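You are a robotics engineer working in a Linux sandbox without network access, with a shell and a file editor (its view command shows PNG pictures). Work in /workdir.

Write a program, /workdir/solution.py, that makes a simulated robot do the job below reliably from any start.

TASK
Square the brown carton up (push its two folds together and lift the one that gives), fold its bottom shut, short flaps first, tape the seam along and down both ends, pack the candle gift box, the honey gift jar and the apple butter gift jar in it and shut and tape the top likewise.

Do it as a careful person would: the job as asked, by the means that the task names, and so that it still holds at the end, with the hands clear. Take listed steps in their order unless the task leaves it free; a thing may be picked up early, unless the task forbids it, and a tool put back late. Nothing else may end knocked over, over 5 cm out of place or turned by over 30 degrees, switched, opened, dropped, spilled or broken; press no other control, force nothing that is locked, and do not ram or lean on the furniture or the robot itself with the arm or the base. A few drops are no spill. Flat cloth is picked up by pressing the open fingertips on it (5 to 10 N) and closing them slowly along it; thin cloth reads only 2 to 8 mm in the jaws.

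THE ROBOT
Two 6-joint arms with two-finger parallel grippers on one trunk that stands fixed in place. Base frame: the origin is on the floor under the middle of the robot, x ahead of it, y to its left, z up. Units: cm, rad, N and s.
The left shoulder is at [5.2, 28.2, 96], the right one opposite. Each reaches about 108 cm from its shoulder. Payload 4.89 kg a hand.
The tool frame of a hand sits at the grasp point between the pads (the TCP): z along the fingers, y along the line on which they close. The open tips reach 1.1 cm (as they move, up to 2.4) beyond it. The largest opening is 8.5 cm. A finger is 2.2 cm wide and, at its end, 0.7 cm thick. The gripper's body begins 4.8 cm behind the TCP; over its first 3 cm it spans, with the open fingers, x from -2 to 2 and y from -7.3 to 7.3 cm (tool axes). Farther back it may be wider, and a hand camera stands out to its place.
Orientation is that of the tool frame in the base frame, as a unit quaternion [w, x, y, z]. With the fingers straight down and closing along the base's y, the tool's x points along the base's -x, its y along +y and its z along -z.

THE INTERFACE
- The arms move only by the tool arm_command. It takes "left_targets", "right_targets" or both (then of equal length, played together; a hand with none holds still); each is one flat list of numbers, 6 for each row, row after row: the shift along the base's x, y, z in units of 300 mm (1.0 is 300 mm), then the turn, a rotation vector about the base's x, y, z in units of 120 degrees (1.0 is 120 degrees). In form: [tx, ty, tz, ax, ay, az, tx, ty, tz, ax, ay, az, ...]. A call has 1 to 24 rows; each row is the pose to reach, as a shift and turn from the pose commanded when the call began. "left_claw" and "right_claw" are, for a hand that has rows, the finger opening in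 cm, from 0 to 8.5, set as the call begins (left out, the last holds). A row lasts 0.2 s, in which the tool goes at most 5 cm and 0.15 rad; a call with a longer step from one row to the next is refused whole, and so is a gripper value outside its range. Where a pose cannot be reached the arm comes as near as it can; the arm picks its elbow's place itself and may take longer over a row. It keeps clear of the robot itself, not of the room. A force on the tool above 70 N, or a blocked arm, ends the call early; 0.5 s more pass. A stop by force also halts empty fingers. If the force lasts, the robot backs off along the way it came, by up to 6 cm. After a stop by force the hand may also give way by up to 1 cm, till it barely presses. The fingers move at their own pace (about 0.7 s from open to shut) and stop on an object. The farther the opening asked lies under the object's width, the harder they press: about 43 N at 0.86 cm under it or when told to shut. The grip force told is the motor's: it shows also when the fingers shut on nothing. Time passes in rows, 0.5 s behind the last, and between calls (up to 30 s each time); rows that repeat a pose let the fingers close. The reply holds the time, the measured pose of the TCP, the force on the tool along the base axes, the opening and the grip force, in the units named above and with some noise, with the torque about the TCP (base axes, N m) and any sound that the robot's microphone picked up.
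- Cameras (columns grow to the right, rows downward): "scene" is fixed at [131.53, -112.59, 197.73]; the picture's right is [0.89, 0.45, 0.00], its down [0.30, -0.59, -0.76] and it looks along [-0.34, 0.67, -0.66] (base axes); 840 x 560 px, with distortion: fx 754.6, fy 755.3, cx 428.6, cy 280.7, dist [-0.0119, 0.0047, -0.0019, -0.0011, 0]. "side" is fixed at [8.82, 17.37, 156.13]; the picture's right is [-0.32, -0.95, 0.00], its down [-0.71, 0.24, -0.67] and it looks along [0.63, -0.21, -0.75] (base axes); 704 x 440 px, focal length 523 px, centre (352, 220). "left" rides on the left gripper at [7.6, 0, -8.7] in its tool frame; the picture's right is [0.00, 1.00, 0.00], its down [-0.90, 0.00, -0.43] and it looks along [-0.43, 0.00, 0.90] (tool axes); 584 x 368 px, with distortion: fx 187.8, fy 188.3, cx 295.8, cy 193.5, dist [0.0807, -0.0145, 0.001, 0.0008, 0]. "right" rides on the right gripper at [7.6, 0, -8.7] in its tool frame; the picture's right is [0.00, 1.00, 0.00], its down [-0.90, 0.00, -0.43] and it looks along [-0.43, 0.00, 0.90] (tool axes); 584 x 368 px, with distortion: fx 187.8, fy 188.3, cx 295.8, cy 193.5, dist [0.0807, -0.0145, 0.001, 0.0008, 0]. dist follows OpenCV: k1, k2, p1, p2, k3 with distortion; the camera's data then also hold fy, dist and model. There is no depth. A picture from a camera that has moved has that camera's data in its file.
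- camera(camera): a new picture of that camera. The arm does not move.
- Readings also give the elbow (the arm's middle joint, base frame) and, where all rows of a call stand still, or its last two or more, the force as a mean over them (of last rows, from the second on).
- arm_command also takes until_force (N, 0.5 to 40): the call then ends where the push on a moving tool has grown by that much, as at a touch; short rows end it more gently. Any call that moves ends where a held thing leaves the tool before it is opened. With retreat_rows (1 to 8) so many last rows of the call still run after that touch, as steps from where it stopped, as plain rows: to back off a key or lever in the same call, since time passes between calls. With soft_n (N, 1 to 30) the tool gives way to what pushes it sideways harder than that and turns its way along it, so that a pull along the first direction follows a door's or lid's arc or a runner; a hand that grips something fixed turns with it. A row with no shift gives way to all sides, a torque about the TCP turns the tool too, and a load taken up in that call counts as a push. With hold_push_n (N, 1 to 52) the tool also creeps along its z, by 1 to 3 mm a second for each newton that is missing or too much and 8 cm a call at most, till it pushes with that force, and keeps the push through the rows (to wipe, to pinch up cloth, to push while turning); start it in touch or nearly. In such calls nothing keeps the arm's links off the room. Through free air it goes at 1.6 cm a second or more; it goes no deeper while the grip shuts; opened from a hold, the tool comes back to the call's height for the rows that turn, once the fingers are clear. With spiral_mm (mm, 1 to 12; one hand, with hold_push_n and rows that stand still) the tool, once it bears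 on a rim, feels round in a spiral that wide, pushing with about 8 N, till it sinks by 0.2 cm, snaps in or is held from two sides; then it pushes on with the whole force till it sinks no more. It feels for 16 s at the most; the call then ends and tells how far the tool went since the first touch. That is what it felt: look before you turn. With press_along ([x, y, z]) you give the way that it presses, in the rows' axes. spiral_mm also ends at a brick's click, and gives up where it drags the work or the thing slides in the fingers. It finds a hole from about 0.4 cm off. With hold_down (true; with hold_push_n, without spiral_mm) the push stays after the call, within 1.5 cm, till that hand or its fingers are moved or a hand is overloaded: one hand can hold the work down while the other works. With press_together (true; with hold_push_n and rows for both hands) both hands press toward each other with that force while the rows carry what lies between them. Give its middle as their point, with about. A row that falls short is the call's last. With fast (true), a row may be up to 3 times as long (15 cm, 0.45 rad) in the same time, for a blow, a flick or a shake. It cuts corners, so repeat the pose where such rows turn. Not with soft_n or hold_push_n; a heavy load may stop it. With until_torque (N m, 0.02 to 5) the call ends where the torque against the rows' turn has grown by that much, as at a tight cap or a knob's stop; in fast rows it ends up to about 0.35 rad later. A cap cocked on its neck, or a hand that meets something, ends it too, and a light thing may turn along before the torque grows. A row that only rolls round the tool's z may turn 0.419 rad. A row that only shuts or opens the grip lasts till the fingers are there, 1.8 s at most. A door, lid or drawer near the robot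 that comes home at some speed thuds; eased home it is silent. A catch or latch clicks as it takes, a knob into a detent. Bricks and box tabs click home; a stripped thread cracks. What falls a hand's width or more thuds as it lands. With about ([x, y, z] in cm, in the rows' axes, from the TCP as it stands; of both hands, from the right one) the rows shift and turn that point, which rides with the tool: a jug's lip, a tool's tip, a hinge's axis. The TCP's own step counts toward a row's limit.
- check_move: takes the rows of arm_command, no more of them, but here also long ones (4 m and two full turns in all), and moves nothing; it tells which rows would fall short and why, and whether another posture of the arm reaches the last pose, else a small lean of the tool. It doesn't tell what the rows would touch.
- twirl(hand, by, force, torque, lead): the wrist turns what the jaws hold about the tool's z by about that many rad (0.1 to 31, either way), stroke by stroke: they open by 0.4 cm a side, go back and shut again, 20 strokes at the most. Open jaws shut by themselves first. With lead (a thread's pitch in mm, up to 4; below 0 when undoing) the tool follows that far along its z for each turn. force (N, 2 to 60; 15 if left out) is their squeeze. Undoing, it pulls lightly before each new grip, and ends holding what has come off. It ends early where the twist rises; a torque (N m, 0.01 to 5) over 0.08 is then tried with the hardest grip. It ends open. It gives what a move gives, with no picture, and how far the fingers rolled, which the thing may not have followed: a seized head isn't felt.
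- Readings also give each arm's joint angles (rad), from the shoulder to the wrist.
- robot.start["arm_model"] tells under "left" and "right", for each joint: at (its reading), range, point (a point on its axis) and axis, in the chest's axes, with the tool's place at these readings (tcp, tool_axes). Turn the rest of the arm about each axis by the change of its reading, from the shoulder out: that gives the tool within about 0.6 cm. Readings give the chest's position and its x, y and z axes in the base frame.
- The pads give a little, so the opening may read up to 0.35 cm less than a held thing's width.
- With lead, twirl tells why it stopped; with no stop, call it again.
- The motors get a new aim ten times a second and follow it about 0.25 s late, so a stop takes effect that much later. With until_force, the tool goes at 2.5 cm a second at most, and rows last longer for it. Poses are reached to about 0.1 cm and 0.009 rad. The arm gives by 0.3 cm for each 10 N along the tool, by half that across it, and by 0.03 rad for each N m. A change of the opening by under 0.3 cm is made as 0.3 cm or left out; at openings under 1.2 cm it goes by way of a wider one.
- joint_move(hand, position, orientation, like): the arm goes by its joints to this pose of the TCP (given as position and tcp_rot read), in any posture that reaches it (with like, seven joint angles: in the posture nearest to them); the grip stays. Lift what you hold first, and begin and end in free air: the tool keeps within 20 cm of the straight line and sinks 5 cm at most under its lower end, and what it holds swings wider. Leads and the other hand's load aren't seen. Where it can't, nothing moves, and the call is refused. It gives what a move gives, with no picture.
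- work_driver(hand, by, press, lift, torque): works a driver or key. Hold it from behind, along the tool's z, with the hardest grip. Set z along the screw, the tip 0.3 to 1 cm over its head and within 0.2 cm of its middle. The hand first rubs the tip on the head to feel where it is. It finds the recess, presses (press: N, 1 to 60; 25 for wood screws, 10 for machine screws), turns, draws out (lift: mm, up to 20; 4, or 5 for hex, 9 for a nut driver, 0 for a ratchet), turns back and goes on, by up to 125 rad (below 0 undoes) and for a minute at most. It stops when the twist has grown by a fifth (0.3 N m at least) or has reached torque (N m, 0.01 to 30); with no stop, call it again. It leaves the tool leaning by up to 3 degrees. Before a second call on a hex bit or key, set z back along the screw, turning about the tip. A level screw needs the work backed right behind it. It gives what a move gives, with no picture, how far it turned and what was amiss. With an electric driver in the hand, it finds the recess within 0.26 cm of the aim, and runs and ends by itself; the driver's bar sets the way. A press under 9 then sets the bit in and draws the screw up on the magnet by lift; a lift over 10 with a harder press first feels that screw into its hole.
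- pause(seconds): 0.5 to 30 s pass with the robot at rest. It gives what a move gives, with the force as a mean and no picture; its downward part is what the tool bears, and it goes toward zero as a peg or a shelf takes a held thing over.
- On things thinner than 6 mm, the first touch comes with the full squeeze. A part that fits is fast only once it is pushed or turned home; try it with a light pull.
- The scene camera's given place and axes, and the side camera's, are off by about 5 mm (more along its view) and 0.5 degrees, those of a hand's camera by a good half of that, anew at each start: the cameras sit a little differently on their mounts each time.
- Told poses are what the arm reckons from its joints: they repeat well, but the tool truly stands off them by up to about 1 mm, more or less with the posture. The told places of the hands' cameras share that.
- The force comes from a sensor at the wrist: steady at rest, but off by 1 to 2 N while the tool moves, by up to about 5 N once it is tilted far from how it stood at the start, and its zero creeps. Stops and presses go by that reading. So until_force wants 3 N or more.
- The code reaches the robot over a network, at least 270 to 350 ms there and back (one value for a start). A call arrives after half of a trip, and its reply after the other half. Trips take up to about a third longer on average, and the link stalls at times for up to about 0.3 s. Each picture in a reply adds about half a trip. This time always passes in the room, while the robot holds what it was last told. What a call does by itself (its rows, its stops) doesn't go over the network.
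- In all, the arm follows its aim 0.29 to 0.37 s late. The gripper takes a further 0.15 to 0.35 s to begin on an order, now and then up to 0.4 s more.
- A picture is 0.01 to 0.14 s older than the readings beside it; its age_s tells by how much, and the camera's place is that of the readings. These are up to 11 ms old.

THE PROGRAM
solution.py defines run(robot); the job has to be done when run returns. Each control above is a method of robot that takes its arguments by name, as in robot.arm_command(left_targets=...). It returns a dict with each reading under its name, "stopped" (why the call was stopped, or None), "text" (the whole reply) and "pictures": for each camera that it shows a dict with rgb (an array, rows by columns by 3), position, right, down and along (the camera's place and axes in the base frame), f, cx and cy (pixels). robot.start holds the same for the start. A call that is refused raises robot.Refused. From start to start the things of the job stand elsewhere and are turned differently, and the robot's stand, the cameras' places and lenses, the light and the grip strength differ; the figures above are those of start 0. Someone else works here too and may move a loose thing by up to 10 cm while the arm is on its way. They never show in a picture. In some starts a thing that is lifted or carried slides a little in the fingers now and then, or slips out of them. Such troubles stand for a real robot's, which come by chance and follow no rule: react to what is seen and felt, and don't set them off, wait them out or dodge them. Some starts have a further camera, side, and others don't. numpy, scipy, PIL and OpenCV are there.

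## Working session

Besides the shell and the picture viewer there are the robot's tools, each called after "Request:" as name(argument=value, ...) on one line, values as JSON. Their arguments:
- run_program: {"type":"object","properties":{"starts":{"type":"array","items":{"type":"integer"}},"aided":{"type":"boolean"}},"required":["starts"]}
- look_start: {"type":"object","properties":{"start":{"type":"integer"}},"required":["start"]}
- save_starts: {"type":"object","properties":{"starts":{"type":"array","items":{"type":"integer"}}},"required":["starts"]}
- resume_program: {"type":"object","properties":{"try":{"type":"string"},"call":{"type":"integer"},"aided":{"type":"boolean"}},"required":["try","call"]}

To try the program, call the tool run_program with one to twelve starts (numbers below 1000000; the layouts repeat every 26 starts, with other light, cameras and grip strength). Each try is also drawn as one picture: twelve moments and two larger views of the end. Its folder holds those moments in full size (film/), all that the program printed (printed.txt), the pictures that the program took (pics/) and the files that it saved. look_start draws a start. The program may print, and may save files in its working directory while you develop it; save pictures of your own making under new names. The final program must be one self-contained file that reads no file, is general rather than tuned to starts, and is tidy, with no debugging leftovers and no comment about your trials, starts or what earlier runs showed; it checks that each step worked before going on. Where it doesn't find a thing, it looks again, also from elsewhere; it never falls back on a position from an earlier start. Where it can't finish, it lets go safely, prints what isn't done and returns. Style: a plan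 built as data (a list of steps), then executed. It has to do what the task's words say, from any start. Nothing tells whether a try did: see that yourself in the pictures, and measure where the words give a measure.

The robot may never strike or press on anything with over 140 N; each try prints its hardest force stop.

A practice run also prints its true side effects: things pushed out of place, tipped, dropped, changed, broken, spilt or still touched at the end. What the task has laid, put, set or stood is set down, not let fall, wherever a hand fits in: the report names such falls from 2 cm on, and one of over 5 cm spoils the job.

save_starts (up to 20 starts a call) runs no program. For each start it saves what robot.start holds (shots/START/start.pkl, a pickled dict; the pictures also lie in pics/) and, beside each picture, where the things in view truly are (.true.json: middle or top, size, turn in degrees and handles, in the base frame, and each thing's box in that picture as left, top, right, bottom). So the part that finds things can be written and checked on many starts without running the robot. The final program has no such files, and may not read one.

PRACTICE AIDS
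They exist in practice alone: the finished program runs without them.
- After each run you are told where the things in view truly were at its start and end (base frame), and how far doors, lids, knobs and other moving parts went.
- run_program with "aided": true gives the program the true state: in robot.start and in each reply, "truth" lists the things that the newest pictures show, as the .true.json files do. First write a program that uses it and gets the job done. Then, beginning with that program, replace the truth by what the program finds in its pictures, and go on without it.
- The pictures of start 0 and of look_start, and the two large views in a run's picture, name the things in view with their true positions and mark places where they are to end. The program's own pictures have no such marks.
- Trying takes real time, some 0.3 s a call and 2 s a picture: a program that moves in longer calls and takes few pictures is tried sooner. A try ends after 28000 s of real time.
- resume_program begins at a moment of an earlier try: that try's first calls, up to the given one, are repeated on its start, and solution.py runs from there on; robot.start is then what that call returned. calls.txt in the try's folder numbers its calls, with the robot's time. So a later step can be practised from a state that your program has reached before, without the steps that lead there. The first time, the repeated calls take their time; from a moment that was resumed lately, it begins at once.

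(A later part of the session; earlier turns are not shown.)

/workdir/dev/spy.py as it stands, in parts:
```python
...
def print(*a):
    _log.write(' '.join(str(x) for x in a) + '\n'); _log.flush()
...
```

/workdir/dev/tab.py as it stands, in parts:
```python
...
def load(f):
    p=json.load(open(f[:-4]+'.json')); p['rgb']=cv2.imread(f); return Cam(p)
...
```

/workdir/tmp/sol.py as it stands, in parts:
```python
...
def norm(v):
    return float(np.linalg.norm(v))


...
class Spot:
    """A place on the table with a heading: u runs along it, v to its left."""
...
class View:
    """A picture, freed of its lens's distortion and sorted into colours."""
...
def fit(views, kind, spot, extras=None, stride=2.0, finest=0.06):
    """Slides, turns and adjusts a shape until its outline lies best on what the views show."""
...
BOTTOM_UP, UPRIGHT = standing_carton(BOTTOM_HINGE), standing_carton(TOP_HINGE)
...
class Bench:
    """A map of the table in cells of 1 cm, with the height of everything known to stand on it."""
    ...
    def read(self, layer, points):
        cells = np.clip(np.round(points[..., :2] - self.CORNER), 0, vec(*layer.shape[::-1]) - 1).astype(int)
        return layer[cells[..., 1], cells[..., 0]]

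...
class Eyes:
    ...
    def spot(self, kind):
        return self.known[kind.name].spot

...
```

View /workdir/tmp/bot.png

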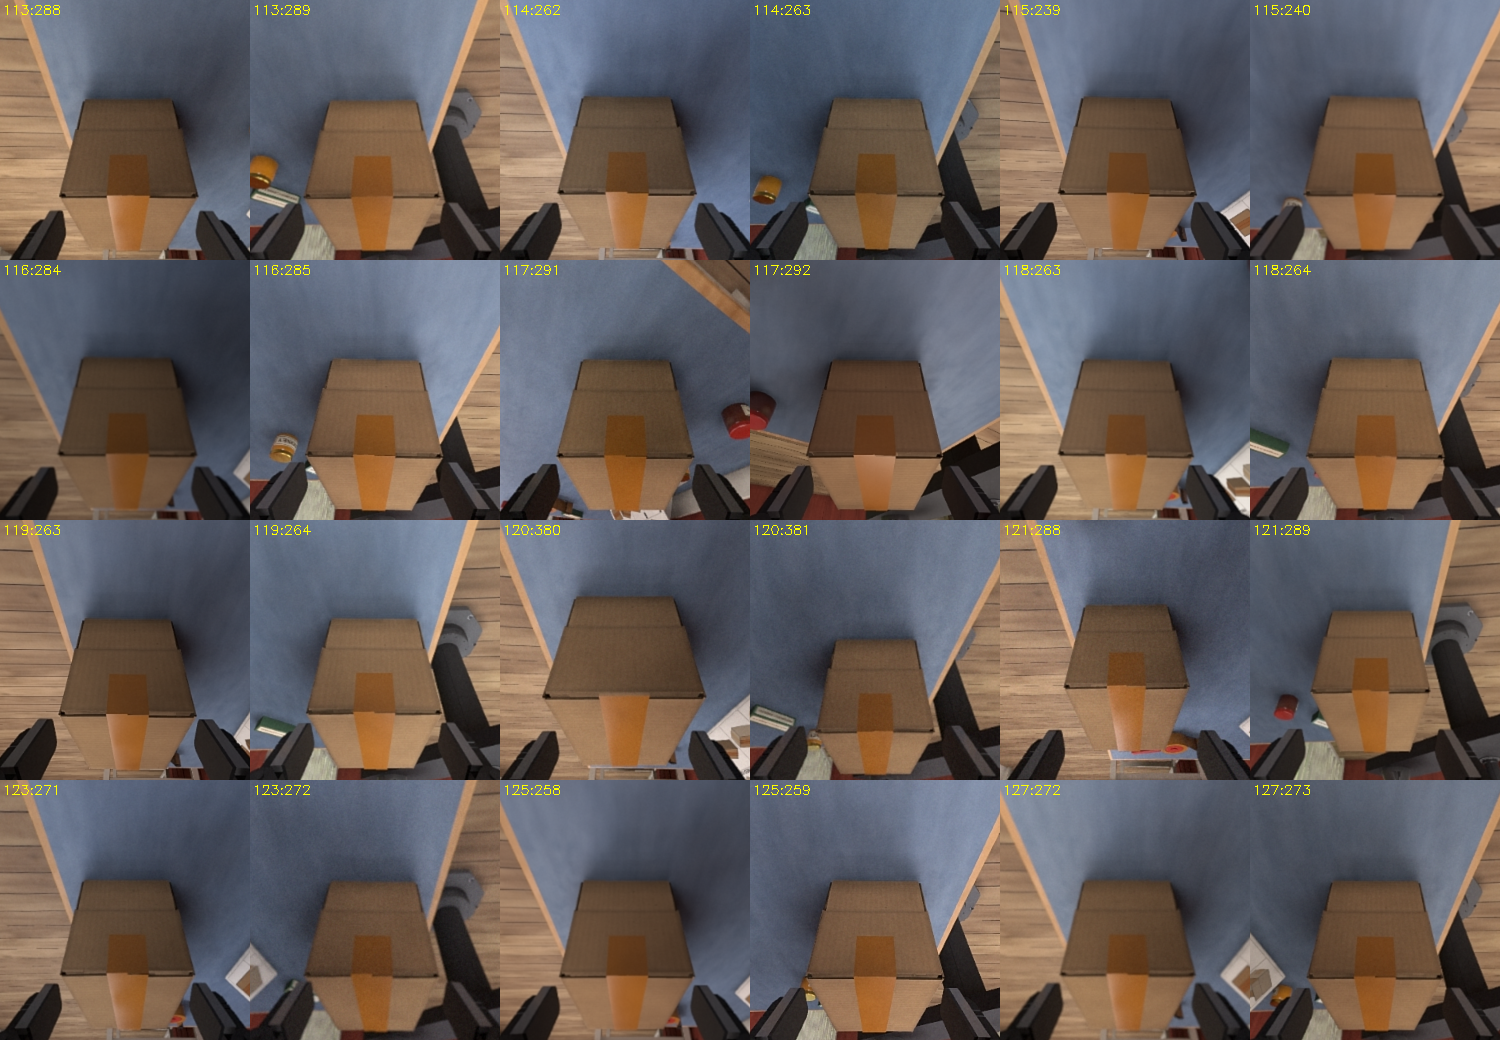

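View /workdir/tmp/top.png

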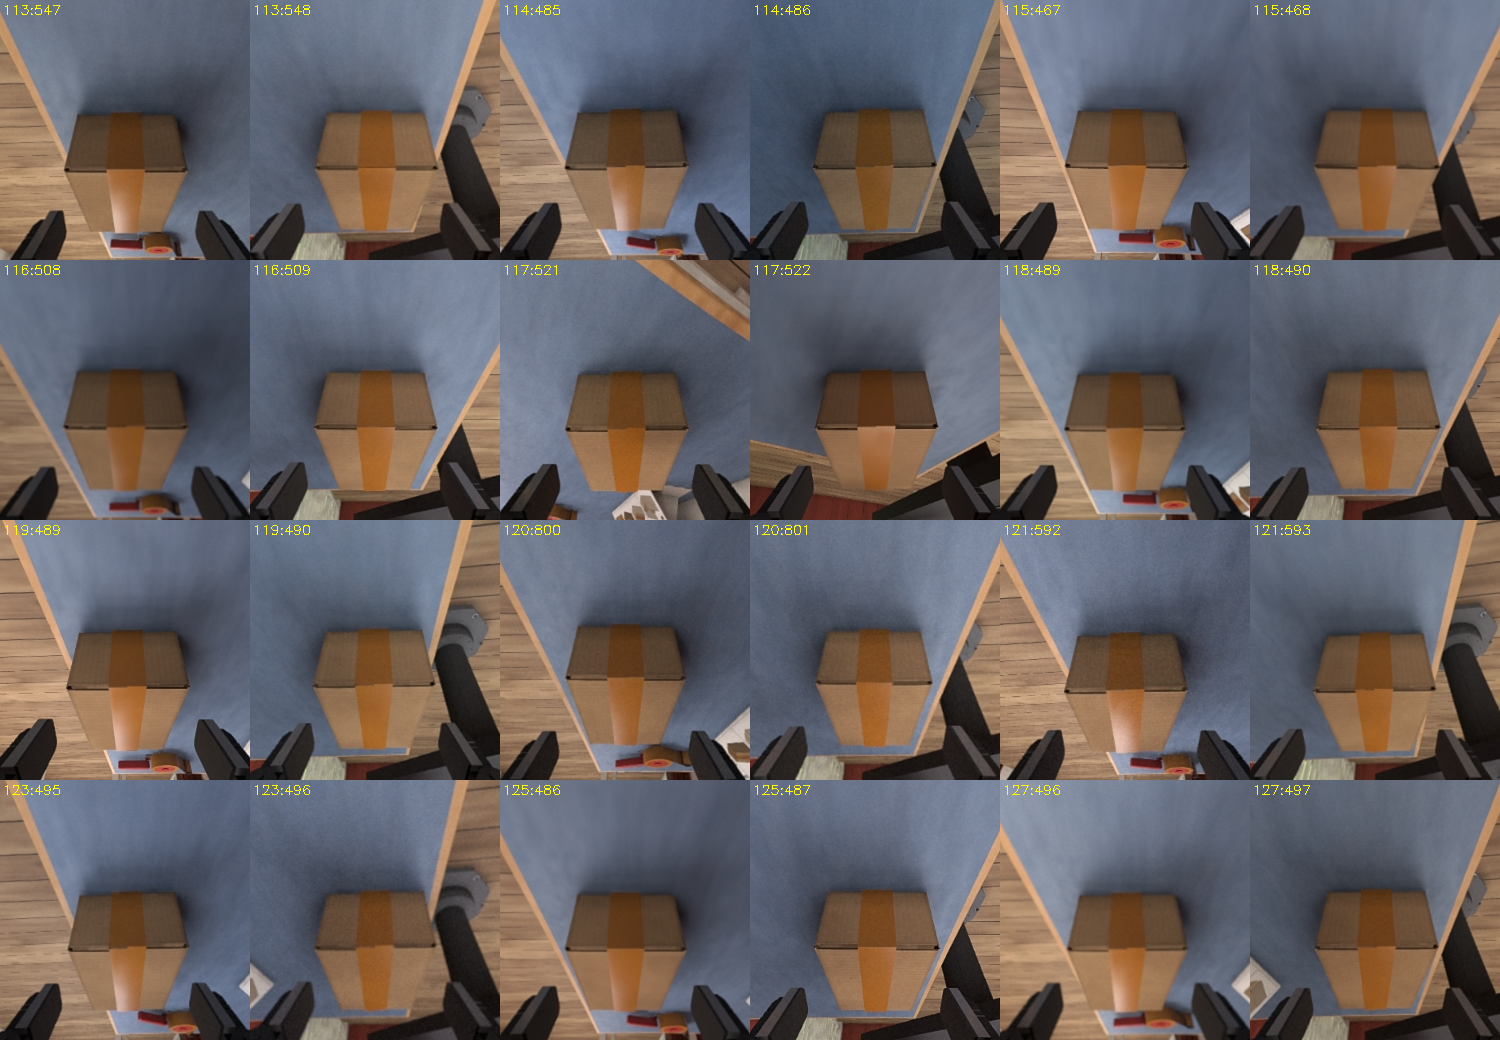

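View /workdir/tmp/in.png

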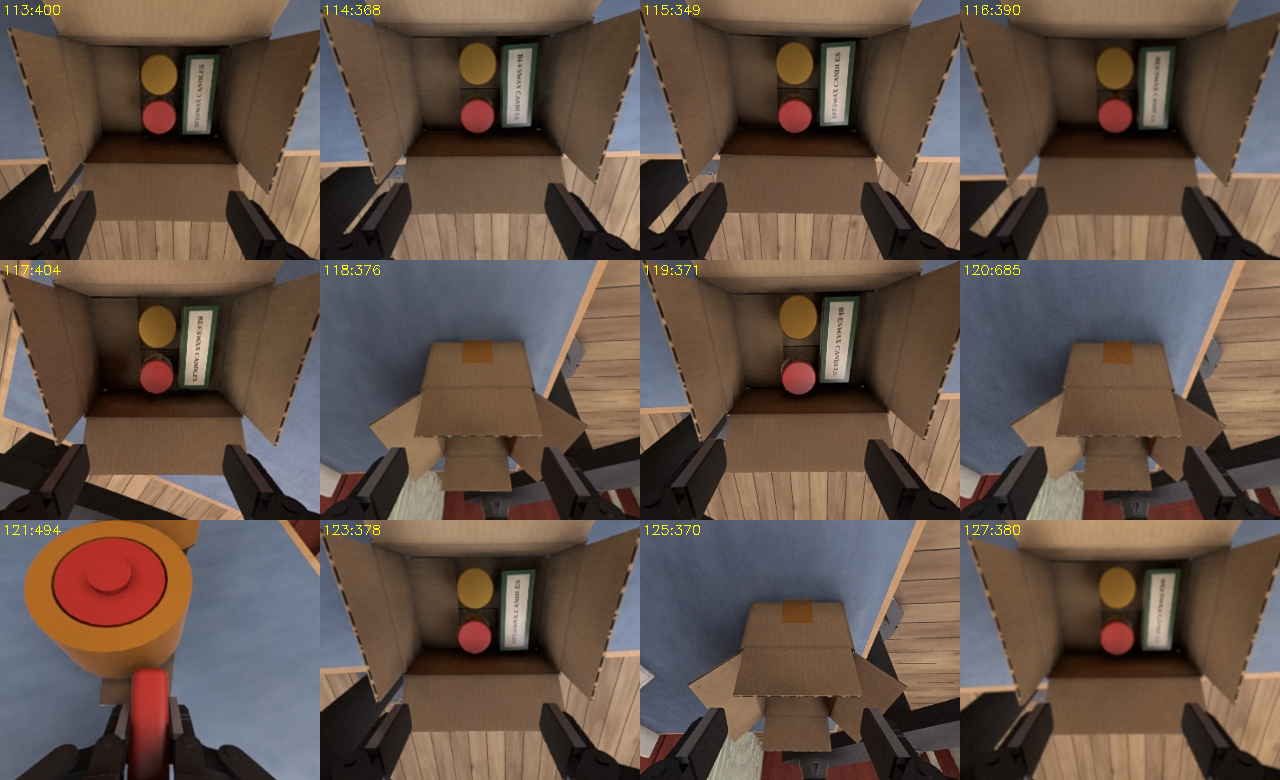

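View /workdir/runs/084_start120/film.png

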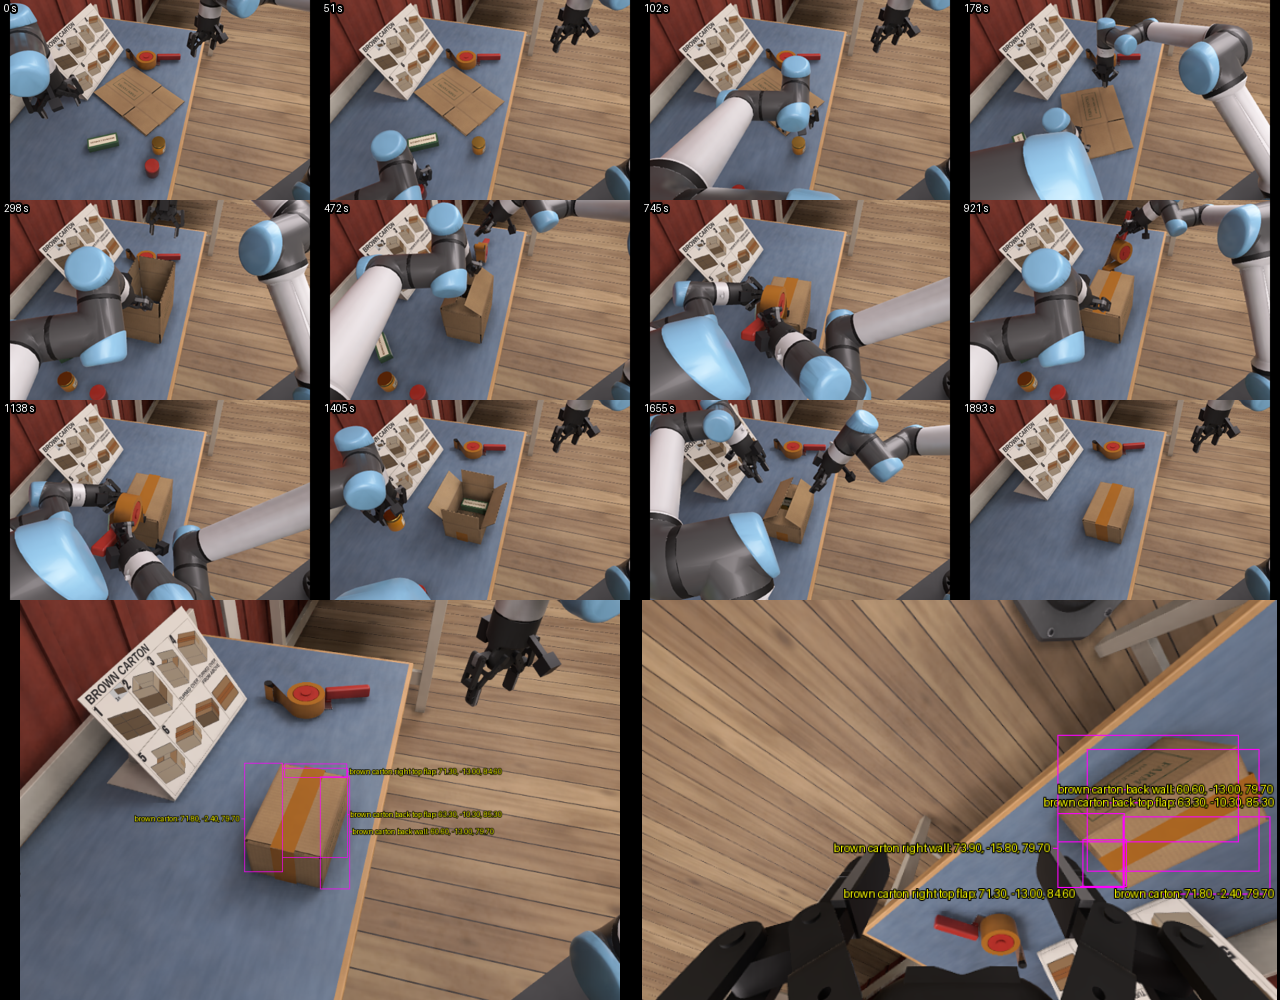

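```bash
cd /workdir; sed -n '/^class Taper/,$p' src/8b_gun.py; python3 - <<'E'
import glob,json,os,numpy as np
d='runs/084_start120/pics/'
fs=sorted(glob.glob(d+'*.png'),key=lambda f:int(os.path.basename(f)[:3]))
print(' '.join(os.path.basename(f)[:5]+'@%d'%json.load(open(f[:-4]+'.json'))['position'][2] for f in fs if 190<int(os.path.basename(f)[:3])<570))
E
```

```text
class Taper:
    """Lays a strip of tape over the carton's seam."""
    PRESS, TAB, WAITING = 6.5, 5.4, END + 13

    def __init__(self, arms, eyes, carton, gun):
        self.arms, self.eyes, self.carton, self.gun = arms, eyes, carton, gun

    def at(self, spot, *place):
        return {'right': roller_pose(spot, *place, self.gun.grip)}

    def check_hold(self):
        if not self.gun.follow():
            raise Slipped('the tape gun has slid too far in the fingers')

    def gauge(self, spot):
        """Touches the table with the roller, to learn how far it stands from the hand."""
        self.arms.travel(self.at(spot, self.WAITING, 5, 90, 0, 0))
        self.check_hold()
        self.arms.move(self.at(spot, self.WAITING, 2, 90, 0, 0), step=1.5)
        early = self.arms.feel('right', -UP * 4, force=3.5)[2] - self.at(spot, self.WAITING, 0, 90, 0, 0)['right'].p[2]
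        self.gun.grip = moved(self.gun.grip, vec(-early, 0, 0))
        self.arms.shift('right', UP * 3)

    def shut_flaps(self, spot, hinge):
        self.arms.travel({'left': moved(straddle(spot, hinge, 30)[0], UP * 5)}, {'left': 8.5})
        for angle in (30, 40, 47, 55, 65, 80, 90):
            pose, opening = straddle(spot, hinge, angle)
            self.arms.move({'left': pose}, step=0.4, claws={'left': opening})

    def roll(self, spot, track, facing, rest, press):
        """Rolls along a face through (u, z, lean), adjusting the press to the force felt. Tells the last press."""
        normal = spot.u * cos(facing) + UP * sin(facing)
        for u, z, lean in track:
            self.arms.move(self.at(spot, u, z, facing, press, lean), step=0.6, turn=0.08)
            press = float(np.clip(press + 0.5 * (self.PRESS - (self.arms.force('right') - rest) @ normal), -10, 30))
        return press

    def up_far_end(self, spot, top):
        """Sets the tape on the far end and rolls it up onto the top. Tells the force of the hanging gun."""
        arms, at, low = self.arms, partial(self.at, spot), top - self.TAB
        arms.move(at(END + 2.5, low, 0, 0, 0), step=2.0)
        self.check_hold()
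        arms.move(at(END + 2.5, low, 0, 0, 0))
        rest = arms.force('right')
        far = END + (arms.feel('right', -spot.u * 4.5, force=3) - at(END, low, 0, 0, 0)['right'].p) @ spot.u
        self.check_hold()
        arms.shift('left', -UP * 0.6, step=0.3)
        self.roll(spot, [(far, z, 0) for z in (low, low, top - 4.3, top - 2.5, top - 1)], 0, rest, self.PRESS)
        arms.move(*(at(far - 0.45 + 0.45 * cos(facing), top - 0.45 + 0.45 * sin(facing), facing, self.PRESS, 0)
                    for facing in range(15, 91, 15)), step=0.25)
        return rest

    def along_seam(self, spot, top, rest):
        """Rolls along the top. Once the tape holds the flaps, the left hand makes room and pins the carton."""
        arms, pin = self.arms, pin_pose(spot, top)
        press = self.roll(spot, [(u, top, 0) for u in (10, 8.5, 6, 3)], 90, rest, self.PRESS + 3)
        arms.shift('left', UP * 3, step=0.5)
        arms.shift('left', spot.v * 10 - spot.u * 8 + UP * 3)
        arms.swing('left', moved(pin, spot.v * 6 - spot.u * 5 + UP * 4), 0)
        arms.move({'left': moved(pin, UP * 1.5)})
        arms.move({'left': moved(pin, -UP * 0.9)}, step=0.3)
        track = [(u, top, lean) for u, lean in ((0, 8), (-3, 17), (-6, 25), (-8.5, 31), (-10.6, 35))]
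        self.roll(spot, track, 90, rest, press)

    def down_near_end(self, spot, top, rest):
        """Takes the roller round the near edge without a load, rolls down, and tilts the gun until its blade cuts."""
        arms, at, near = self.arms, partial(self.at, spot), -END - 0.25
        arms.move(*(at(near + 0.2 + 0.2 * cos(facing), top - 0.1 + 0.2 * sin(facing), facing, 0, lean)
                    for facing, lean in ((90, 38), (120, 44), (150, 50), (180, 56))), step=0.4)
        for _ in range(5):
            arms.move(at(near, top - 1.1, 180, 0, 56), step=0.4)
            if (arms.force('right') - rest)[2] < 8:
                break
            near -= 0.35
            arms.move(at(near + 0.35, top, 180, 0, 56), at(near, top, 180, 0, 56), step=0.4)
        track = [(near + 0.45, top - down, 56) for down in (1.4, 1.4, 2.4, 3.5, 4.6, self.TAB)]
        press = self.roll(spot, track, 180, arms.force('right'), self.PRESS)
        arms.heard = ''
        for lean in (52, 48, 46, *range(44, 37, -1)):
            arms.move(at(*track[-1][:2], 180, press - 3, lean), step=0.4)
            if 'snap' in arms.heard:
                break
        arms.shift('right', -spot.u * (4 if 'snap' in arms.heard else 14), step=1.0)

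    def lay_strip(self, kind, spot, hinge):
        arms, at, top = self.arms, partial(self.at, spot), hinge + 0.4
        self.gauge(spot)
        self.shut_flaps(spot, hinge)
        rest = self.up_far_end(spot, top)
        self.along_seam(spot, top, rest)
        self.down_near_end(spot, top, rest)
        self.eyes.expect(kind, spot, (90, 90, 90, 90))
        arms.shift('left', UP * 4, step=1.0)
        arms.shift('left', spot.v * 12 + UP * 6)
        arms.move(at(-END - 4, top + 5, 180, 0, 42), at(END + 4, top + 5, 90, 0, 0),
                  at(self.WAITING, top - 2, 90, 0, 0), at(self.WAITING, 5, 90, 0, 0), step=2.0)

    def look_by_left(self, kind):
        return self.eyes.inspect(lambda match: self.eyes.look_from({'left': watch_poses(match)['left']}), kind).spot

    def tape(self, kind, hinge):
        if self.eyes.astray(GUN):
            self.look_by_left(kind)
        self.gun.clear_away()
        spot = self.carton.settle(kind).spot
        if self.eyes.sees_tape(spot, hinge + 0.4):
            return
        self.gun.take()
        if not self.look_by_left(kind).near(spot, 1.5, 3):
            raise Trouble('the carton has moved')
        self.lay_strip(kind, spot, hinge)
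        self.gun.put_back()
        if not self.eyes.sees_tape(self.carton.look(kind).spot, hinge + 0.4):
            raise Trouble('the tape does not run along the seam and down both ends')


194_l@108 198_r@100 215_l@107 217_r@123 219_r@115 220_s@156 221_s@136 223_l@107 224_r@107 226_r@114 228_r@103 237_r@112 239_r@102 241_r@112 243_r@100 256_r@114 258_r@105 260_r@112 262_r@100 275_r@113 277_r@102 280_r@99 286_r@88 289_l@108 293_r@100 307_r@108 310_r@108 372_r@93 380_l@103 381_r@103 383_l@108 384_r@108 388_l@108 389_r@108 398_l@110 399_r@110 401_r@113 403_r@102 406_r@99 411_r@88 414_l@110 419_r@100 432_r@108 441_r@93 448_l@108 449_r@108 451_r@113 453_r@102 456_r@99 462_r@88 465_l@106 469_r@100 482_r@108 486_r@108 536_r@93 543_l@103 544_r@103 546_l@110 547_r@110 556_l@100 557_r@100 559_l@100 560_r@100
```

```bash
cd /workdir; cat > tmp/sheet.py <<'E'
import sys,glob,cv2,numpy as np
d='/workdir/runs/'+sys.argv[1]+'/pics/'; ims=[]
for n in sys.argv[2:]:
    f=glob.glob(d+'%03d_*.png'%int(n))[0]; im=cv2.resize(cv2.imread(f),(380,240),interpolation=cv2.INTER_AREA)
    cv2.putText(im,n,(2,14),0,.5,(0,255,255),1); ims.append(im)
while len(ims)%4: ims.append(ims[0]*0)
cv2.imwrite('/workdir/tmp/a.png',np.vstack([np.hstack(ims[i:i+4]) for i in range(0,len(ims),4)]))
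E
python3 tmp/sheet.py 084_start120 217 219 223 224 280 286 289 293 307 310 372 380 381 383 384 398 399 414 419 432 448 449 543 544
```

```text
(no output)
```

View /workdir/tmp/a.png

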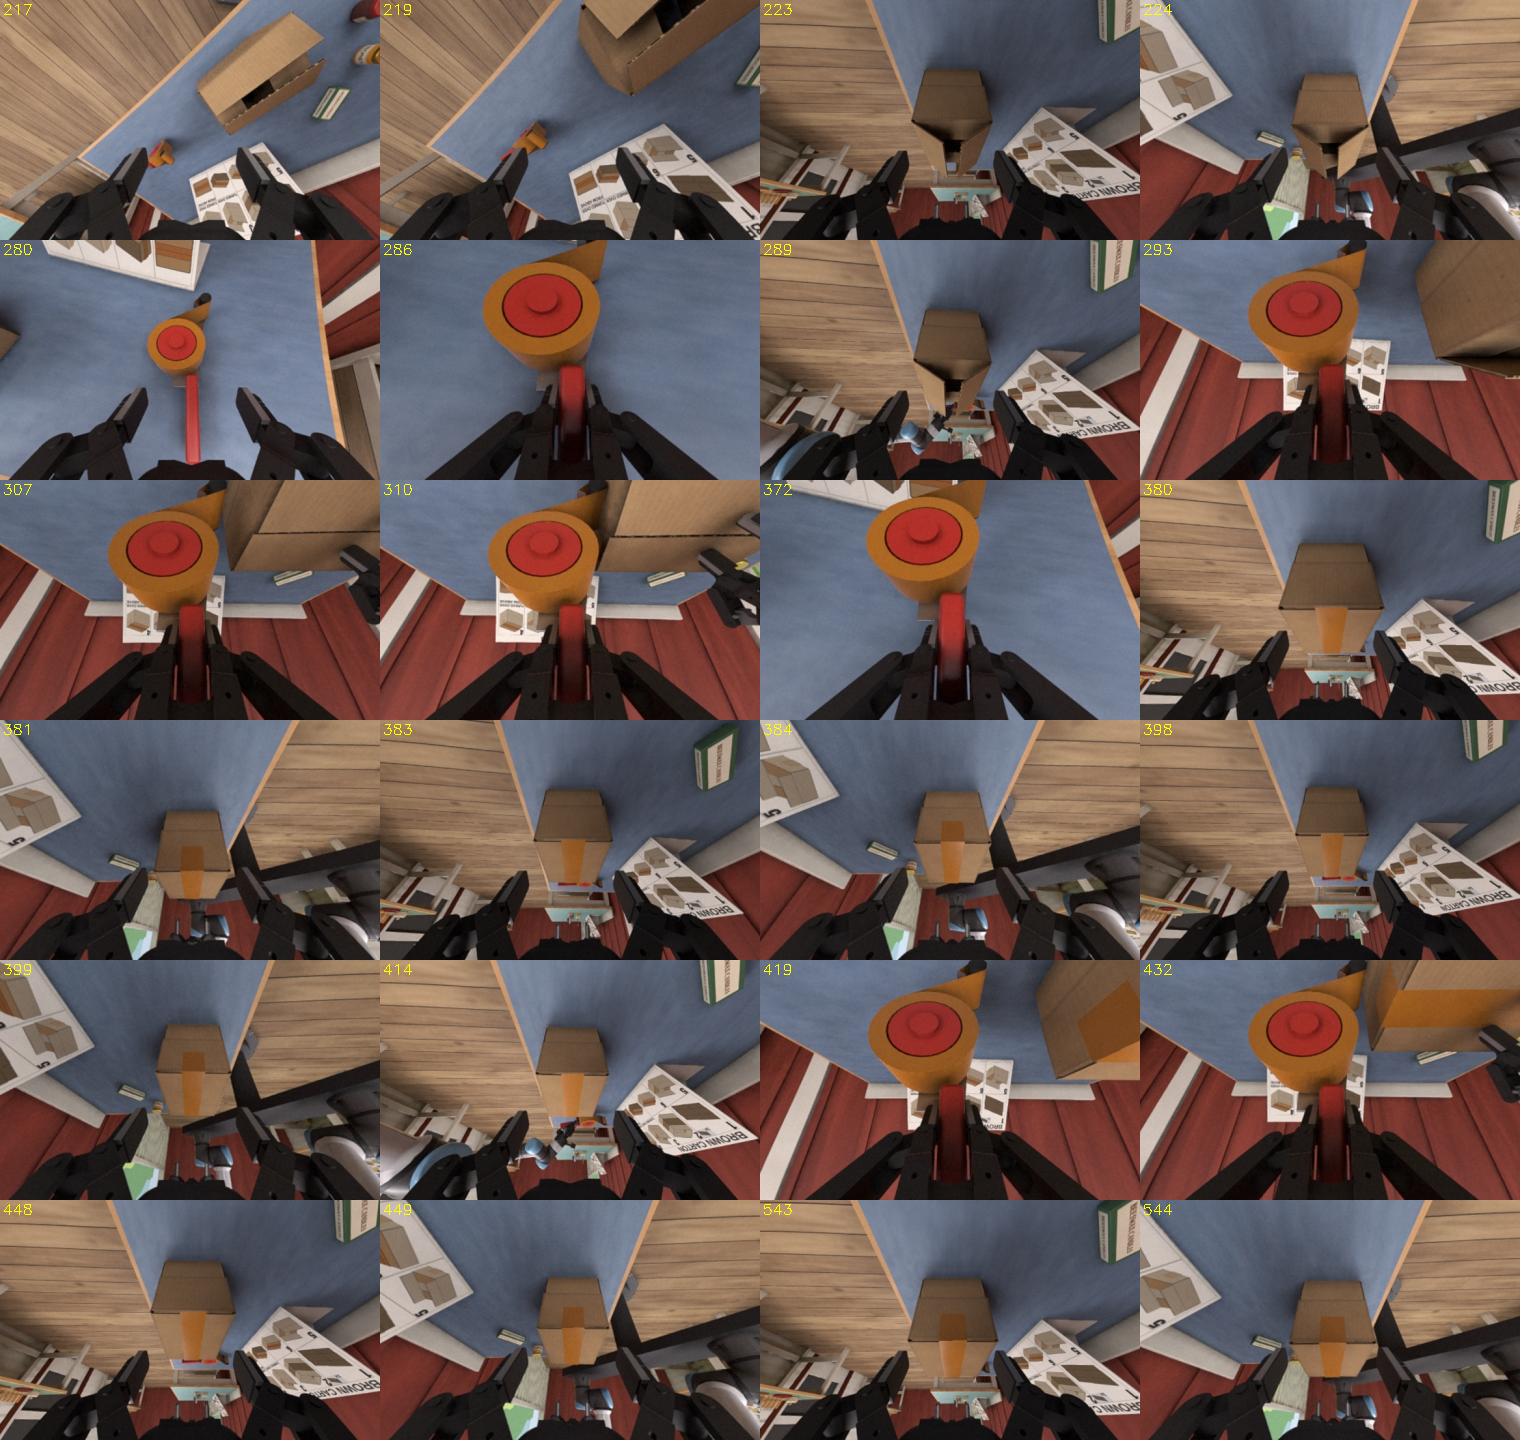

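```bash
cd /workdir; grep -n "def straddle" -A14 src/*.py | cut -d- -f3-; grep -n "def pin_pose" -A6 src/*.py | cut -d- -f3-; grep -n "def feel" -A10 src/*.py | cut -d- -f3-; cat > tmp/slide.py <<'E'
import glob,json,os,numpy as np,sys
def num(f): return int(os.path.basename(f).split('_')[0])
for d in sorted(glob.glob('/workdir/runs/07[678]*')+glob.glob('/workdir/runs/08[2-9]*')):
    fs=sorted(glob.glob(d+'/pics/*.json'),key=num); js=[json.load(open(f)) for f in fs]
    out=[]
    for i in range(len(fs)-1):
        a,b=js[i],js[i+1]
        if 'right' in fs[i][-11:] and 'right' in fs[i+1][-11:] and num(fs[i+1])-num(fs[i])==3 and abs(a['position'][2]-b['position'][2])<.6 and a['position'][2]>95:
            dd=np.linalg.norm(np.array(a['position'])-b['position'])
            if dd<6: out.append('%.1f'%dd)
    print(os.path.basename(d)[9:]+':'+'/'.join(out),end='  ')
E
python3 tmp/slide.py; echo; cat > tmp/s2.py <<'E'
import cv2,numpy as np,json,glob,os,sys
exec(open('/workdir/tmp/sol.py').read())
d='/workdir/runs/084_start120/pics/'
b=Bench(); b.plain=np.ones_like(b.plain) if hasattr(b,'plain') else None
def V(n):
    f=glob.glob(d+'%03d_*.png'%n)[0]; j=json.load(open(f[:-4]+'.json')); j['rgb']=cv2.imread(f)[...,::-1]; return View(j,b)
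for ns,ex in (((223,224),(90,90,50,50)),((289,),(90,90,50,50)),((383,384),(90,)*4),((398,399),(90,)*4),((448,449),(90,)*4),((543,544),(90,)*4)):
    vs=[V(n) for n in ns]; p=np.mean([V(223).eye,V(224).eye],axis=0); u=V(224).eye-V(223).eye; yaw=math.degrees(math.atan2(u[1],u[0]))
    s0=Spot(p[0],p[1],yaw); m=fit(vs,BOTTOM_UP,s0,ex); print(ns,round((m.spot.p-s0.p)@s0.u,2),round((m.spot.p-s0.p)@s0.v,2),round(m.spot.yaw-yaw,1),np.round(m.extras))
E
python3 tmp/s2.py
```

```text
src/6_poses.py:86:def straddle(spot, hinge, angle):
    """The pose and opening in which the left hand holds both long flaps at this angle, a finger on each."""
    opening = min(8.5, 2 * (HALF_WIDTH - 5.6 * sin(angle) + BOARD * cos(angle)))
    point = spot.at(-3, 0, hinge + 5.6 * cos(angle) + BOARD * sin(angle))
    return touching(point, UP, leaning(spot.u, 25), opening), opening


def pin_pose(spot, top):
    """The left fingertips on the shut carton, beside the tape and out of the gun's way."""
    return touching(spot.at(-4, 5.8, top), UP, frame(spot.u * 1.19 - spot.v * 1.43 - UP, spot.v), 0)


# The hand in the gun's frame, as it is meant to hold it.
GUN_GRIP = Pose(vec(3.5, 0, 0.4), frame(vec(1, 0, -1), vec(1, 0, 1)))

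src/6_poses.py:93:def pin_pose(spot, top):
    """The left fingertips on the shut carton, beside the tape and out of the gun's way."""
    return touching(spot.at(-4, 5.8, top), UP, frame(spot.u * 1.19 - spot.v * 1.43 - UP, spot.v), 0)


# The hand in the gun's frame, as it is meant to hold it.
GUN_GRIP = Pose(vec(3.5, 0, 0.4), frame(vec(1, 0, -1), vec(1, 0, 1)))
src/2_arms.py:218:    def feel(self, hand, by, force=4.0):
        """Goes slowly until the hand touches something, and tells where that was."""
        if not self.shift(hand, by, step=0.3, until=force):
            raise Trouble(f'the {hand} hand did not meet what it felt for')
        return self.aim[hand].p

    def approach(self, *stations):
        """Goes where nothing should be in the way, and stops if something is."""
        if self.move(*stations, step=0.5, turn=0.04, until=7.0):
            raise Trouble('a hand met something on its way')

52:3.4/3.2  53:2.8/3.1  54:3.1/3.0  55:3.4/3.1  57:2.7  58:3.1/2.9  59:3.3/3.1  60:3.1  61:3.0  62:3.6/3.5  63:3.0/2.9  64:3.3/3.3  66:3.2/3.2  67:3.1/3.1  68:  69:2.8/2.7  70:3.0/3.1  71:2.6  72:3.2/3.1  73:3.0/3.2  74:3.3/3.1  75:3.1/3.0  76:3.0/3.0  78:3.1/3.0  103:2.5/2.8  79:3.0/2.9  80:3.0/2.7  81:3.1/3.3  82:3.2/3.5  83:2.7/2.6  84:3.2/3.1  85:3.5  86:2.9  87:3.4/3.2  88:2.5/2.7  90:3.2/3.0  101:3.4/3.3  102:3.5/3.5  108:4.9  129:3.3/3.2  89:2.9/2.7  91:2.6/2.7  92:3.1/3.5  93:2.9/3.0  94:2.9  95:3.2/3.0  97:3.7/3.0  99:3.1  100:3.1/3.0  104:3.2/3.2  105:3.0/2.9  106:3.1  107:3.2/3.1  108:2.7  109:2.9  110:3.1/2.8  111:3.0/2.7  112:2.9/3.0  96:2.9/2.8  98:3.3/3.4  113:3.8/3.6  114:3.1/3.1  115:3.1/2.9  116:3.2/3.3  117:2.8/2.6  118:2.9/2.9  119:2.6/2.8  120:3.3/3.5  121:3.1/3.0  123:3.1  125:2.8/2.9  127:3.1/2.9  
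(223, 224) -0.75 -0.19 2.2 [ 45.   7. -66.  44.]
(289,) -12.37 -9.75 -51.5 [ 90. -18. -54. -22.]
(383, 384) -4.44 -0.06 2.8 [90. 60. 74. 42.]
(398, 399) -1.0 -0.06 2.0 [ 0. 54. 90. 90.]
(448, 449) -2.62 -0.19 2.0 [ 0. -2. 90. 90.]
(543, 544) -2.63 0.12 0.2 [ 6. -8. 90. 90.]
```

```bash
cd /workdir; awk '{printf "%s:%s%s ", $1, int($2), substr($4,1,1)}' runs/084_start120/calls.txt | tr ' ' '\n' | sed -n 245,345p | tr '\n' ' '; echo; cat dev/spy.py | head -50; grep -n "^END\|^HALF\|^WALL\|^SIDE\|END, SIDE" src/1_base.py
```

```text
245:641a 246:641c 247:647a 248:653a 249:658a 250:659c 251:661a 252:664a 253:665a 254:669a 255:672a 256:674a 257:675a 258:677a 259:679a 260:681a 261:683a 262:686a 263:686c 264:687a 265:691a 266:691c 267:693a 268:694a 269:696a 270:697a 271:699a 272:701a 273:704a 274:706a 275:707a 276:709a 277:711a 278:713a 279:715a 280:721a 281:722a 282:725a 283:728a 284:731a 285:734a 286:737a 287:739a 288:745a 289:746a 290:748a 291:750a 292:751a 293:753a 294:755a 295:757a 296:758a 297:760a 298:762a 299:764a 300:765a 301:766a 302:768a 303:769a 304:771a 305:772a 306:774a 307:776a 308:777a 309:779a 310:780a 311:781a 312:782a 313:784a 314:785a 315:786a 316:790a 317:792a 318:794a 319:799a 320:805a 321:808a 322:814a 323:819a 324:825a 325:825c 326:827a 327:830a 328:833a 329:834a 330:840a 331:844a 332:844c 333:845c 334:847a 335:848c 336:848c 337:850a 338:851a 339:853a 340:853c 341:854c 342:857a 343:862a 344:865a 345:867a 


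# ======== development only
import json, traceback, time as _time, builtins
_log = open('log.txt', 'w')
def print(*a):
    _log.write(' '.join(str(x) for x in a) + '\n'); _log.flush()
TRUTH = {}; NOW = set(); CLOCK = [0, 0]
OPT = globals().get('OPT', {})
class Spy:
    def __init__(s, robot):
        s.r = robot; s.Refused = robot.Refused; s.start = dict(robot.start); s.note(robot.start)
        if OPT.get('noside', False): s.start['pictures'] = {k: v for k, v in s.start['pictures'].items() if k != 'side'}
        s.tl = open('truth.jsonl', 'w'); s.fl = open('forces.txt', 'w')
    def note(s, r):
        t = r.get('truth')
        if t:
            NOW.clear()
            for k in (t['things'] if isinstance(t, dict) else t): TRUTH[k['name']] = k; NOW.add(k['name'])
        CLOCK[0] = r.get('t', CLOCK[0])
    def __getattr__(s, name):
        def call(**kw):
            CLOCK[1] += 1
            r = getattr(s.r, name)(**kw); s.note(r)
            if name == 'camera':
                s.tl.write(json.dumps([CLOCK[1], kw['camera'], r.get('truth')]) + '\n'); s.tl.flush()
            else:
                who = [f.name for f in traceback.extract_stack() if f.name not in ('call', 'play', 'move', 'run', 'attempt', '<module>', 'wrapped', 'shift')][-2:]
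                s.fl.write('%d %.0f %s ' % (CLOCK[1], r['t'], '.'.join(who)) + ' '.join('%s %s F%s w%.1f g%.0f' % (h[0], np.round(JOB.planner.work.local(vec(*r[h + '_position'])) if JOB.planner.work else r[h + '_position'], 1), np.round((JOB.planner.work.axes if JOB.planner.work else np.eye(3)) @ r[h + '_contact_force']).astype(int), r[h + '_grip_width'], r[h + '_grip_force']) for h in HANDS) + ' ' + str(r['stopped'] or '')[:60] + ' '.join(re.findall(r'heard:.*', r['text'])) + '\n'); s.fl.flush()
                extra = [l for l in r['text'].split('\n') if 'out of reach' in l or 'thud' in l or 'snap' in l]
                if r['stopped'] and 'changed' not in r['stopped']: extra.append(r['stopped'])
                if r['stopped'] and 'left the tool' in r['stopped']: extra = ['SLIP z %.0f %.0f' % (r['left_position'][2] - 74, r['right_position'][2] - 74)] + extra[:-1]
                if extra and extra != ['heard: snap']: print('   !!', CLOCK[1], '.'.join(who), [e[:110] for e in extra])
                big = max(norm(r[h + '_contact_force']) for h in HANDS)
                if big > 30 and 'open_up' not in who: print('   force', CLOCK[1], '.'.join(who), round(big))
            return r
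        return call
def tflaps(side):
    return [round(TRUTH.get('brown carton %s %s flap' % (s, side), {}).get('now', -999)) for s in ('left', 'right', 'front', 'back')]
def carton_truth(kind):
    c = TRUTH.get('brown carton')
    if not c: return None
    sp = Spot(*c['centre'][:2], c['yaw'])
    if kind is FLAT: return sp.step(7.5)
    if kind is TUBE: return sp
    b = TRUTH.get('brown carton back wall'); l = TRUTH.get('brown carton left wall'); r = TRUTH.get('brown carton right wall')
    for a, bb, along in ((l, r, 0), (c, b, 90)):
        if a and bb and a['name'] in NOW and bb['name'] in NOW and not (along and kind is LYING):
            d = vec(*bb['centre']) - a['centre']
            return Spot(*((vec(*bb['centre']) + a['centre']) / 2)[:2], bearing(d) + along)
22:HALF_LENGTH, HALF_WIDTH, WALL, FLAP, BOARD = 11.0, 7.5, 11.1, 7.5, 0.35
23:HALF_TUBE = WALL / 2 + FLAP
24:HALF_FLAT = HALF_LENGTH + HALF_WIDTH + 0.1
25:END = HALF_LENGTH + BOARD
26:SIDE = HALF_WIDTH + BOARD
```

```bash
cd /workdir; cat > solution.py <<'E'
import numpy as np
def run(robot):
    s = robot.start
    for h in ('left', 'right'):
        print(h, s.get(h + '_position'), s.get(h + '_contact_force'))
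    r = robot.pause(seconds=0.5)
    for h in ('left', 'right'):
        print(h, r.get(h + '_position'), r.get(h + '_contact_force'))
    for cam in ('side', 'left', 'right'):
        r = robot.camera(camera=cam)
        t = r.get('truth') or []
        for k in (t['things'] if isinstance(t, dict) else t):
            if k['name'] in ('brown carton', 'brown carton back wall'): print(cam, k['name'], k['centre'], k.get('yaw'), k.get('now'))
E
```

```text
(no output)
```

Request:
resume_program(try="084_start120", call=282, aided=true)

```text
start 120: the program ran to its end; ended at 729 s after 4 calls; force stops 0; side effects: gift carton back bottom is still touched; gift gun is still touched; picture: runs/085_start120/film.png
truly, at the start (base frame, cm): brown carton middle [73.4, -11.1, 74.2], turned 16.0 degrees; candle gift box middle [65.1, 15.1, 75.6], turned 74.0 degrees; brown carton inside top [74.8, -15.8, 81.8], turned 16.0 degrees; honey gift jar middle [51.4, -3.1, 77.0], turned -9.0 degrees; apple butter gift jar middle [44.4, 3.8, 77.0], turned 86.0 degrees; brown carton left bottom flap middle [72.6, -20.7, 74.8], turned to 0.0 degrees (shut 90.0, open 0.0); brown carton front bottom flap middle [76.0, -20.1, 74.2], turned to 0.0 degrees (shut 90.0, open 0.0); brown carton left wall middle [70.0, -12.1, 74.8], turned to 2.0 degrees (shut 90.0, open 0.0); brown carton left top flap middle [67.5, -3.4, 74.8], turned to 0.0 degrees (shut 90.0, open 0.0); brown carton front top flap middle [70.7, -2.1, 74.2], turned to 0.0 degrees (shut 90.0, open 0.0); brown carton back bottom flap middle [90.4, -15.8, 75.1], turned to 0.0 degrees (shut 90.0, open 0.0); brown carton back top flap middle [85.1, 2.2, 75.1], turned to 0.0 degrees (shut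 90.0, open 0.0); brown carton back wall middle [87.8, -6.8, 75.1], turned to 178.0 degrees (shut 90.0, open 0.0); brown carton right bottom flap middle [93.7, -14.4, 74.4], turned to -0.0 degrees (shut 90.0, open 0.0); red tape gun middle [99.6, -27.9, 76.9], turned 60.0 degrees
truly, at the end (base frame, cm): brown carton middle [58.1, -10.4, 87.1], turned -43.0 degrees; candle gift box middle [71.5, 30.0, 75.6], turned -1.0 degrees; brown carton inside top [63.3, -4.8, 92.1], turned -43.0 degrees; honey gift jar middle [55.6, 32.0, 77.0], turned 11.0 degrees; apple butter gift jar middle [45.4, 24.0, 77.0], turned 128.0 degrees; brown carton back bottom flap middle [65.9, -1.8, 92.7], turned to 90.4 degrees (shut 90.0, open 0.0); brown carton back wall middle [68.5, 1.0, 87.1], turned to 89.7 degrees (shut 90.0, open 0.0); red tape gun middle [72.5, -13.2, 108.1], turned 150.0 degrees; brown carton left bottom flap middle [57.9, 0.3, 92.2], turned to 91.2 degrees (shut 90.0, open 0.0); brown carton right bottom flap middle [68.7, -9.7, 92.3], turned to 90.7 degrees (shut 90.0, open 0.0); brown carton front bottom flap middle [60.7, -7.6, 92.7], turned to 90.3 degrees (shut 90.0, open 0.0); brown carton left wall middle [55.1, 2.9, 87.1], turned to 90.3 degrees (shut 90.0, open 0.0); brown carton right wall middle [71.5, -12.3, 87.1], turned to 90.3 degrees (shut 90.0, open 0.0); brown carton back top flap middle [68.4, 0.9, 77.8], turned to 1.0 degrees (shut 90.0, open 0.0); brown carton left top flap middle [55.1, 2.8, 78.2], turned to 0.4 degrees (shut 90.0, open 0.0); brown carton right top flap middle [71.5, -12.3, 78.2], turned to 1.1 degrees (shut 90.0, open 0.0)
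truly, parts that move: brown carton left bottom flap turns from 90 (shut) to 0 (open) degrees: 0 at the start, 0 to 150.4 on the way, 91.2 at the end; brown carton front bottom flap turns from 90 (shut) to 0 (open) degrees: 0 at the start, 0 to 90.4 on the way, 90.3 at the end; brown carton left wall turns from 90 (shut) to 0 (open) degrees: 2 at the start, 2 to 133.1 on the way, 90.3 at the end; brown carton left top flap turns from 90 (shut) to 0 (open) degrees: 0 at the start, 0 to 0.4 on the way, 0.4 at the end; brown carton front top flap turns from 90 (shut) to 0 (open) degrees: 0 at the start, 0 to 1.4 on the way, 0.8 at the end; brown carton back bottom flap turns from 90 (shut) to 0 (open) degrees: 0 at the start, 0 to 90.4 on the way, 90.4 at the end; brown carton back top flap turns from 90 (shut) to 0 (open) degrees: 0 at the start, -0.1 to 1 on the way, 1 at the end; brown carton back wall turns from 90 (shut) to 0 (open) degrees: 178 at the start, 46.9 to 178 on the way, 89.7 at the end
left [67.73, 1.33, 94.78] [-1.6, -5.2, 25.0]
right [71.08, -12.36, 113.59] [0.3, 1.1, 2.7]
left [67.73, 1.34, 94.78] [-1.3, -5.5, 25.3]
right [71.08, -12.36, 113.59] [0.3, 1.2, 2.8]
side brown carton [58.1, -10.4, 87.1] -43.0 None
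side brown carton back wall [68.5, 1.0, 87.1] None 89.7
left brown carton [58.1, -10.4, 87.1] -43.0 None
left brown carton back wall [68.5, 1.0, 87.1] None 89.7
right brown carton [58.1, -10.4, 87.1] -43.0 None
right brown carton back wall [68.5, 1.0, 87.1] None 89.7
```

Request:
resume_program(try="084_start120", call=297, aided=true)

```text
start 120: the program ran to its end; ended at 764 s after 4 calls; force stops 0; side effects: gift carton back bottom is still touched; gift gun is still touched; picture: runs/086_start120/film.png
truly, at the start (base frame, cm): brown carton middle [73.4, -11.1, 74.2], turned 16.0 degrees; candle gift box middle [65.1, 15.1, 75.6], turned 74.0 degrees; brown carton inside top [74.8, -15.8, 81.8], turned 16.0 degrees; honey gift jar middle [51.4, -3.1, 77.0], turned -9.0 degrees; apple butter gift jar middle [44.4, 3.8, 77.0], turned 86.0 degrees; brown carton left bottom flap middle [72.6, -20.7, 74.8], turned to 0.0 degrees (shut 90.0, open 0.0); brown carton front bottom flap middle [76.0, -20.1, 74.2], turned to 0.0 degrees (shut 90.0, open 0.0); brown carton left wall middle [70.0, -12.1, 74.8], turned to 2.0 degrees (shut 90.0, open 0.0); brown carton left top flap middle [67.5, -3.4, 74.8], turned to 0.0 degrees (shut 90.0, open 0.0); brown carton front top flap middle [70.7, -2.1, 74.2], turned to 0.0 degrees (shut 90.0, open 0.0); brown carton back bottom flap middle [90.4, -15.8, 75.1], turned to 0.0 degrees (shut 90.0, open 0.0); brown carton back top flap middle [85.1, 2.2, 75.1], turned to 0.0 degrees (shut 90.0, open 0.0); brown carton back wall middle [87.8, -6.8, 75.1], turned to 178.0 degrees (shut 90.0, open 0.0); brown carton right bottom flap middle [93.7, -14.4, 74.4], turned to -0.0 degrees (shut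 90.0, open 0.0); red tape gun middle [99.6, -27.9, 76.9], turned 60.0 degrees
truly, at the end (base frame, cm): brown carton middle [58.1, -10.4, 87.1], turned -43.0 degrees; candle gift box middle [71.5, 30.0, 75.6], turned -1.0 degrees; brown carton inside top [63.3, -4.7, 92.1], turned -43.0 degrees; honey gift jar middle [55.6, 32.0, 77.0], turned 11.0 degrees; apple butter gift jar middle [45.4, 24.0, 77.0], turned 128.0 degrees; brown carton back bottom flap middle [65.9, -1.8, 92.7], turned to 90.4 degrees (shut 90.0, open 0.0); brown carton back wall middle [68.5, 1.0, 87.1], turned to 89.8 degrees (shut 90.0, open 0.0); red tape gun middle [49.6, 7.7, 105.6], turned -46.0 degrees; brown carton left bottom flap middle [57.9, 0.3, 92.2], turned to 91.2 degrees (shut 90.0, open 0.0); brown carton right bottom flap middle [68.7, -9.7, 92.3], turned to 90.9 degrees (shut 90.0, open 0.0); brown carton front bottom flap middle [60.7, -7.6, 92.7], turned to 90.3 degrees (shut 90.0, open 0.0); brown carton left wall middle [55.1, 2.9, 87.1], turned to 90.2 degrees (shut 90.0, open 0.0); brown carton right wall middle [71.6, -12.3, 87.1], turned to 90.2 degrees (shut 90.0, open 0.0); brown carton back top flap middle [68.4, 0.9, 77.8], turned to 1.1 degrees (shut 90.0, open 0.0); brown carton left top flap middle [55.1, 2.9, 78.2], turned to 0.4 degrees (shut 90.0, open 0.0); brown carton right top flap middle [71.5, -12.2, 78.2], turned to 1.0 degrees (shut 90.0, open 0.0)
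truly, parts that move: brown carton left bottom flap turns from 90 (shut) to 0 (open) degrees: 0 at the start, 0 to 91.2 on the way, 91.2 at the end; brown carton front bottom flap turns from 90 (shut) to 0 (open) degrees: 0 at the start, 0 to 90.3 on the way, 90.3 at the end; brown carton left wall turns from 90 (shut) to 0 (open) degrees: 2 at the start, 2 to 90.3 on the way, 90.2 at the end; brown carton left top flap turns from 90 (shut) to 0 (open) degrees: 0 at the start, 0 to 0.4 on the way, 0.4 at the end; brown carton front top flap turns from 90 (shut) to 0 (open) degrees: 0 at the start, 0 to 0 on the way, 0 at the end; brown carton back bottom flap turns from 90 (shut) to 0 (open) degrees: 0 at the start, 0 to 90.4 on the way, 90.4 at the end; brown carton back top flap turns from 90 (shut) to 0 (open) degrees: 0 at the start, 0 to 1.3 on the way, 1.1 at the end; brown carton back wall turns from 90 (shut) to 0 (open) degrees: 178 at the start, 89.7 to 178 on the way, 89.8 at the end
left [67.76, 1.35, 94.78] [-0.4, -5.1, 24.9]
right [45.26, 11.29, 106.74] [1.3, 0.2, 1.1]
left [67.76, 1.35, 94.77] [-0.6, -5.4, 25.2]
right [45.26, 11.29, 106.74] [0.9, 0.2, 1.5]
side brown carton [58.1, -10.4, 87.1] -43.0 None
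side brown carton back wall [68.5, 1.0, 87.1] None 89.8
left brown carton [58.1, -10.4, 87.1] -43.0 None
left brown carton back wall [68.5, 1.0, 87.1] None 89.8
right brown carton [58.1, -10.4, 87.1] -43.0 None
right brown carton back wall [68.5, 1.0, 87.1] None 89.8
```

```bash
cd /workdir; python3 - <<'E'
import json,glob,numpy as np
d='runs/084_start120/pics/'
def P(n): return np.array(json.load(open(glob.glob(d+'%03d_*.json'%n)[0]))['position'])
for a,b in ((223,224),(380,381),(383,384),(388,389),(398,399),(448,449),(543,544)): print(a,((P(a)+P(b))/2).round(1))
E
```

```text
223 [ 66.9  -8.4 107.6]
380 [ 66.6  -7.7 103.4]
383 [ 63.8  -5.1 108.2]
388 [ 63.6  -4.8 108. ]
398 [ 66.4  -7.2 110.1]
448 [ 67.   -8.  108.2]
543 [ 65.5  -6.4 103.5]
```

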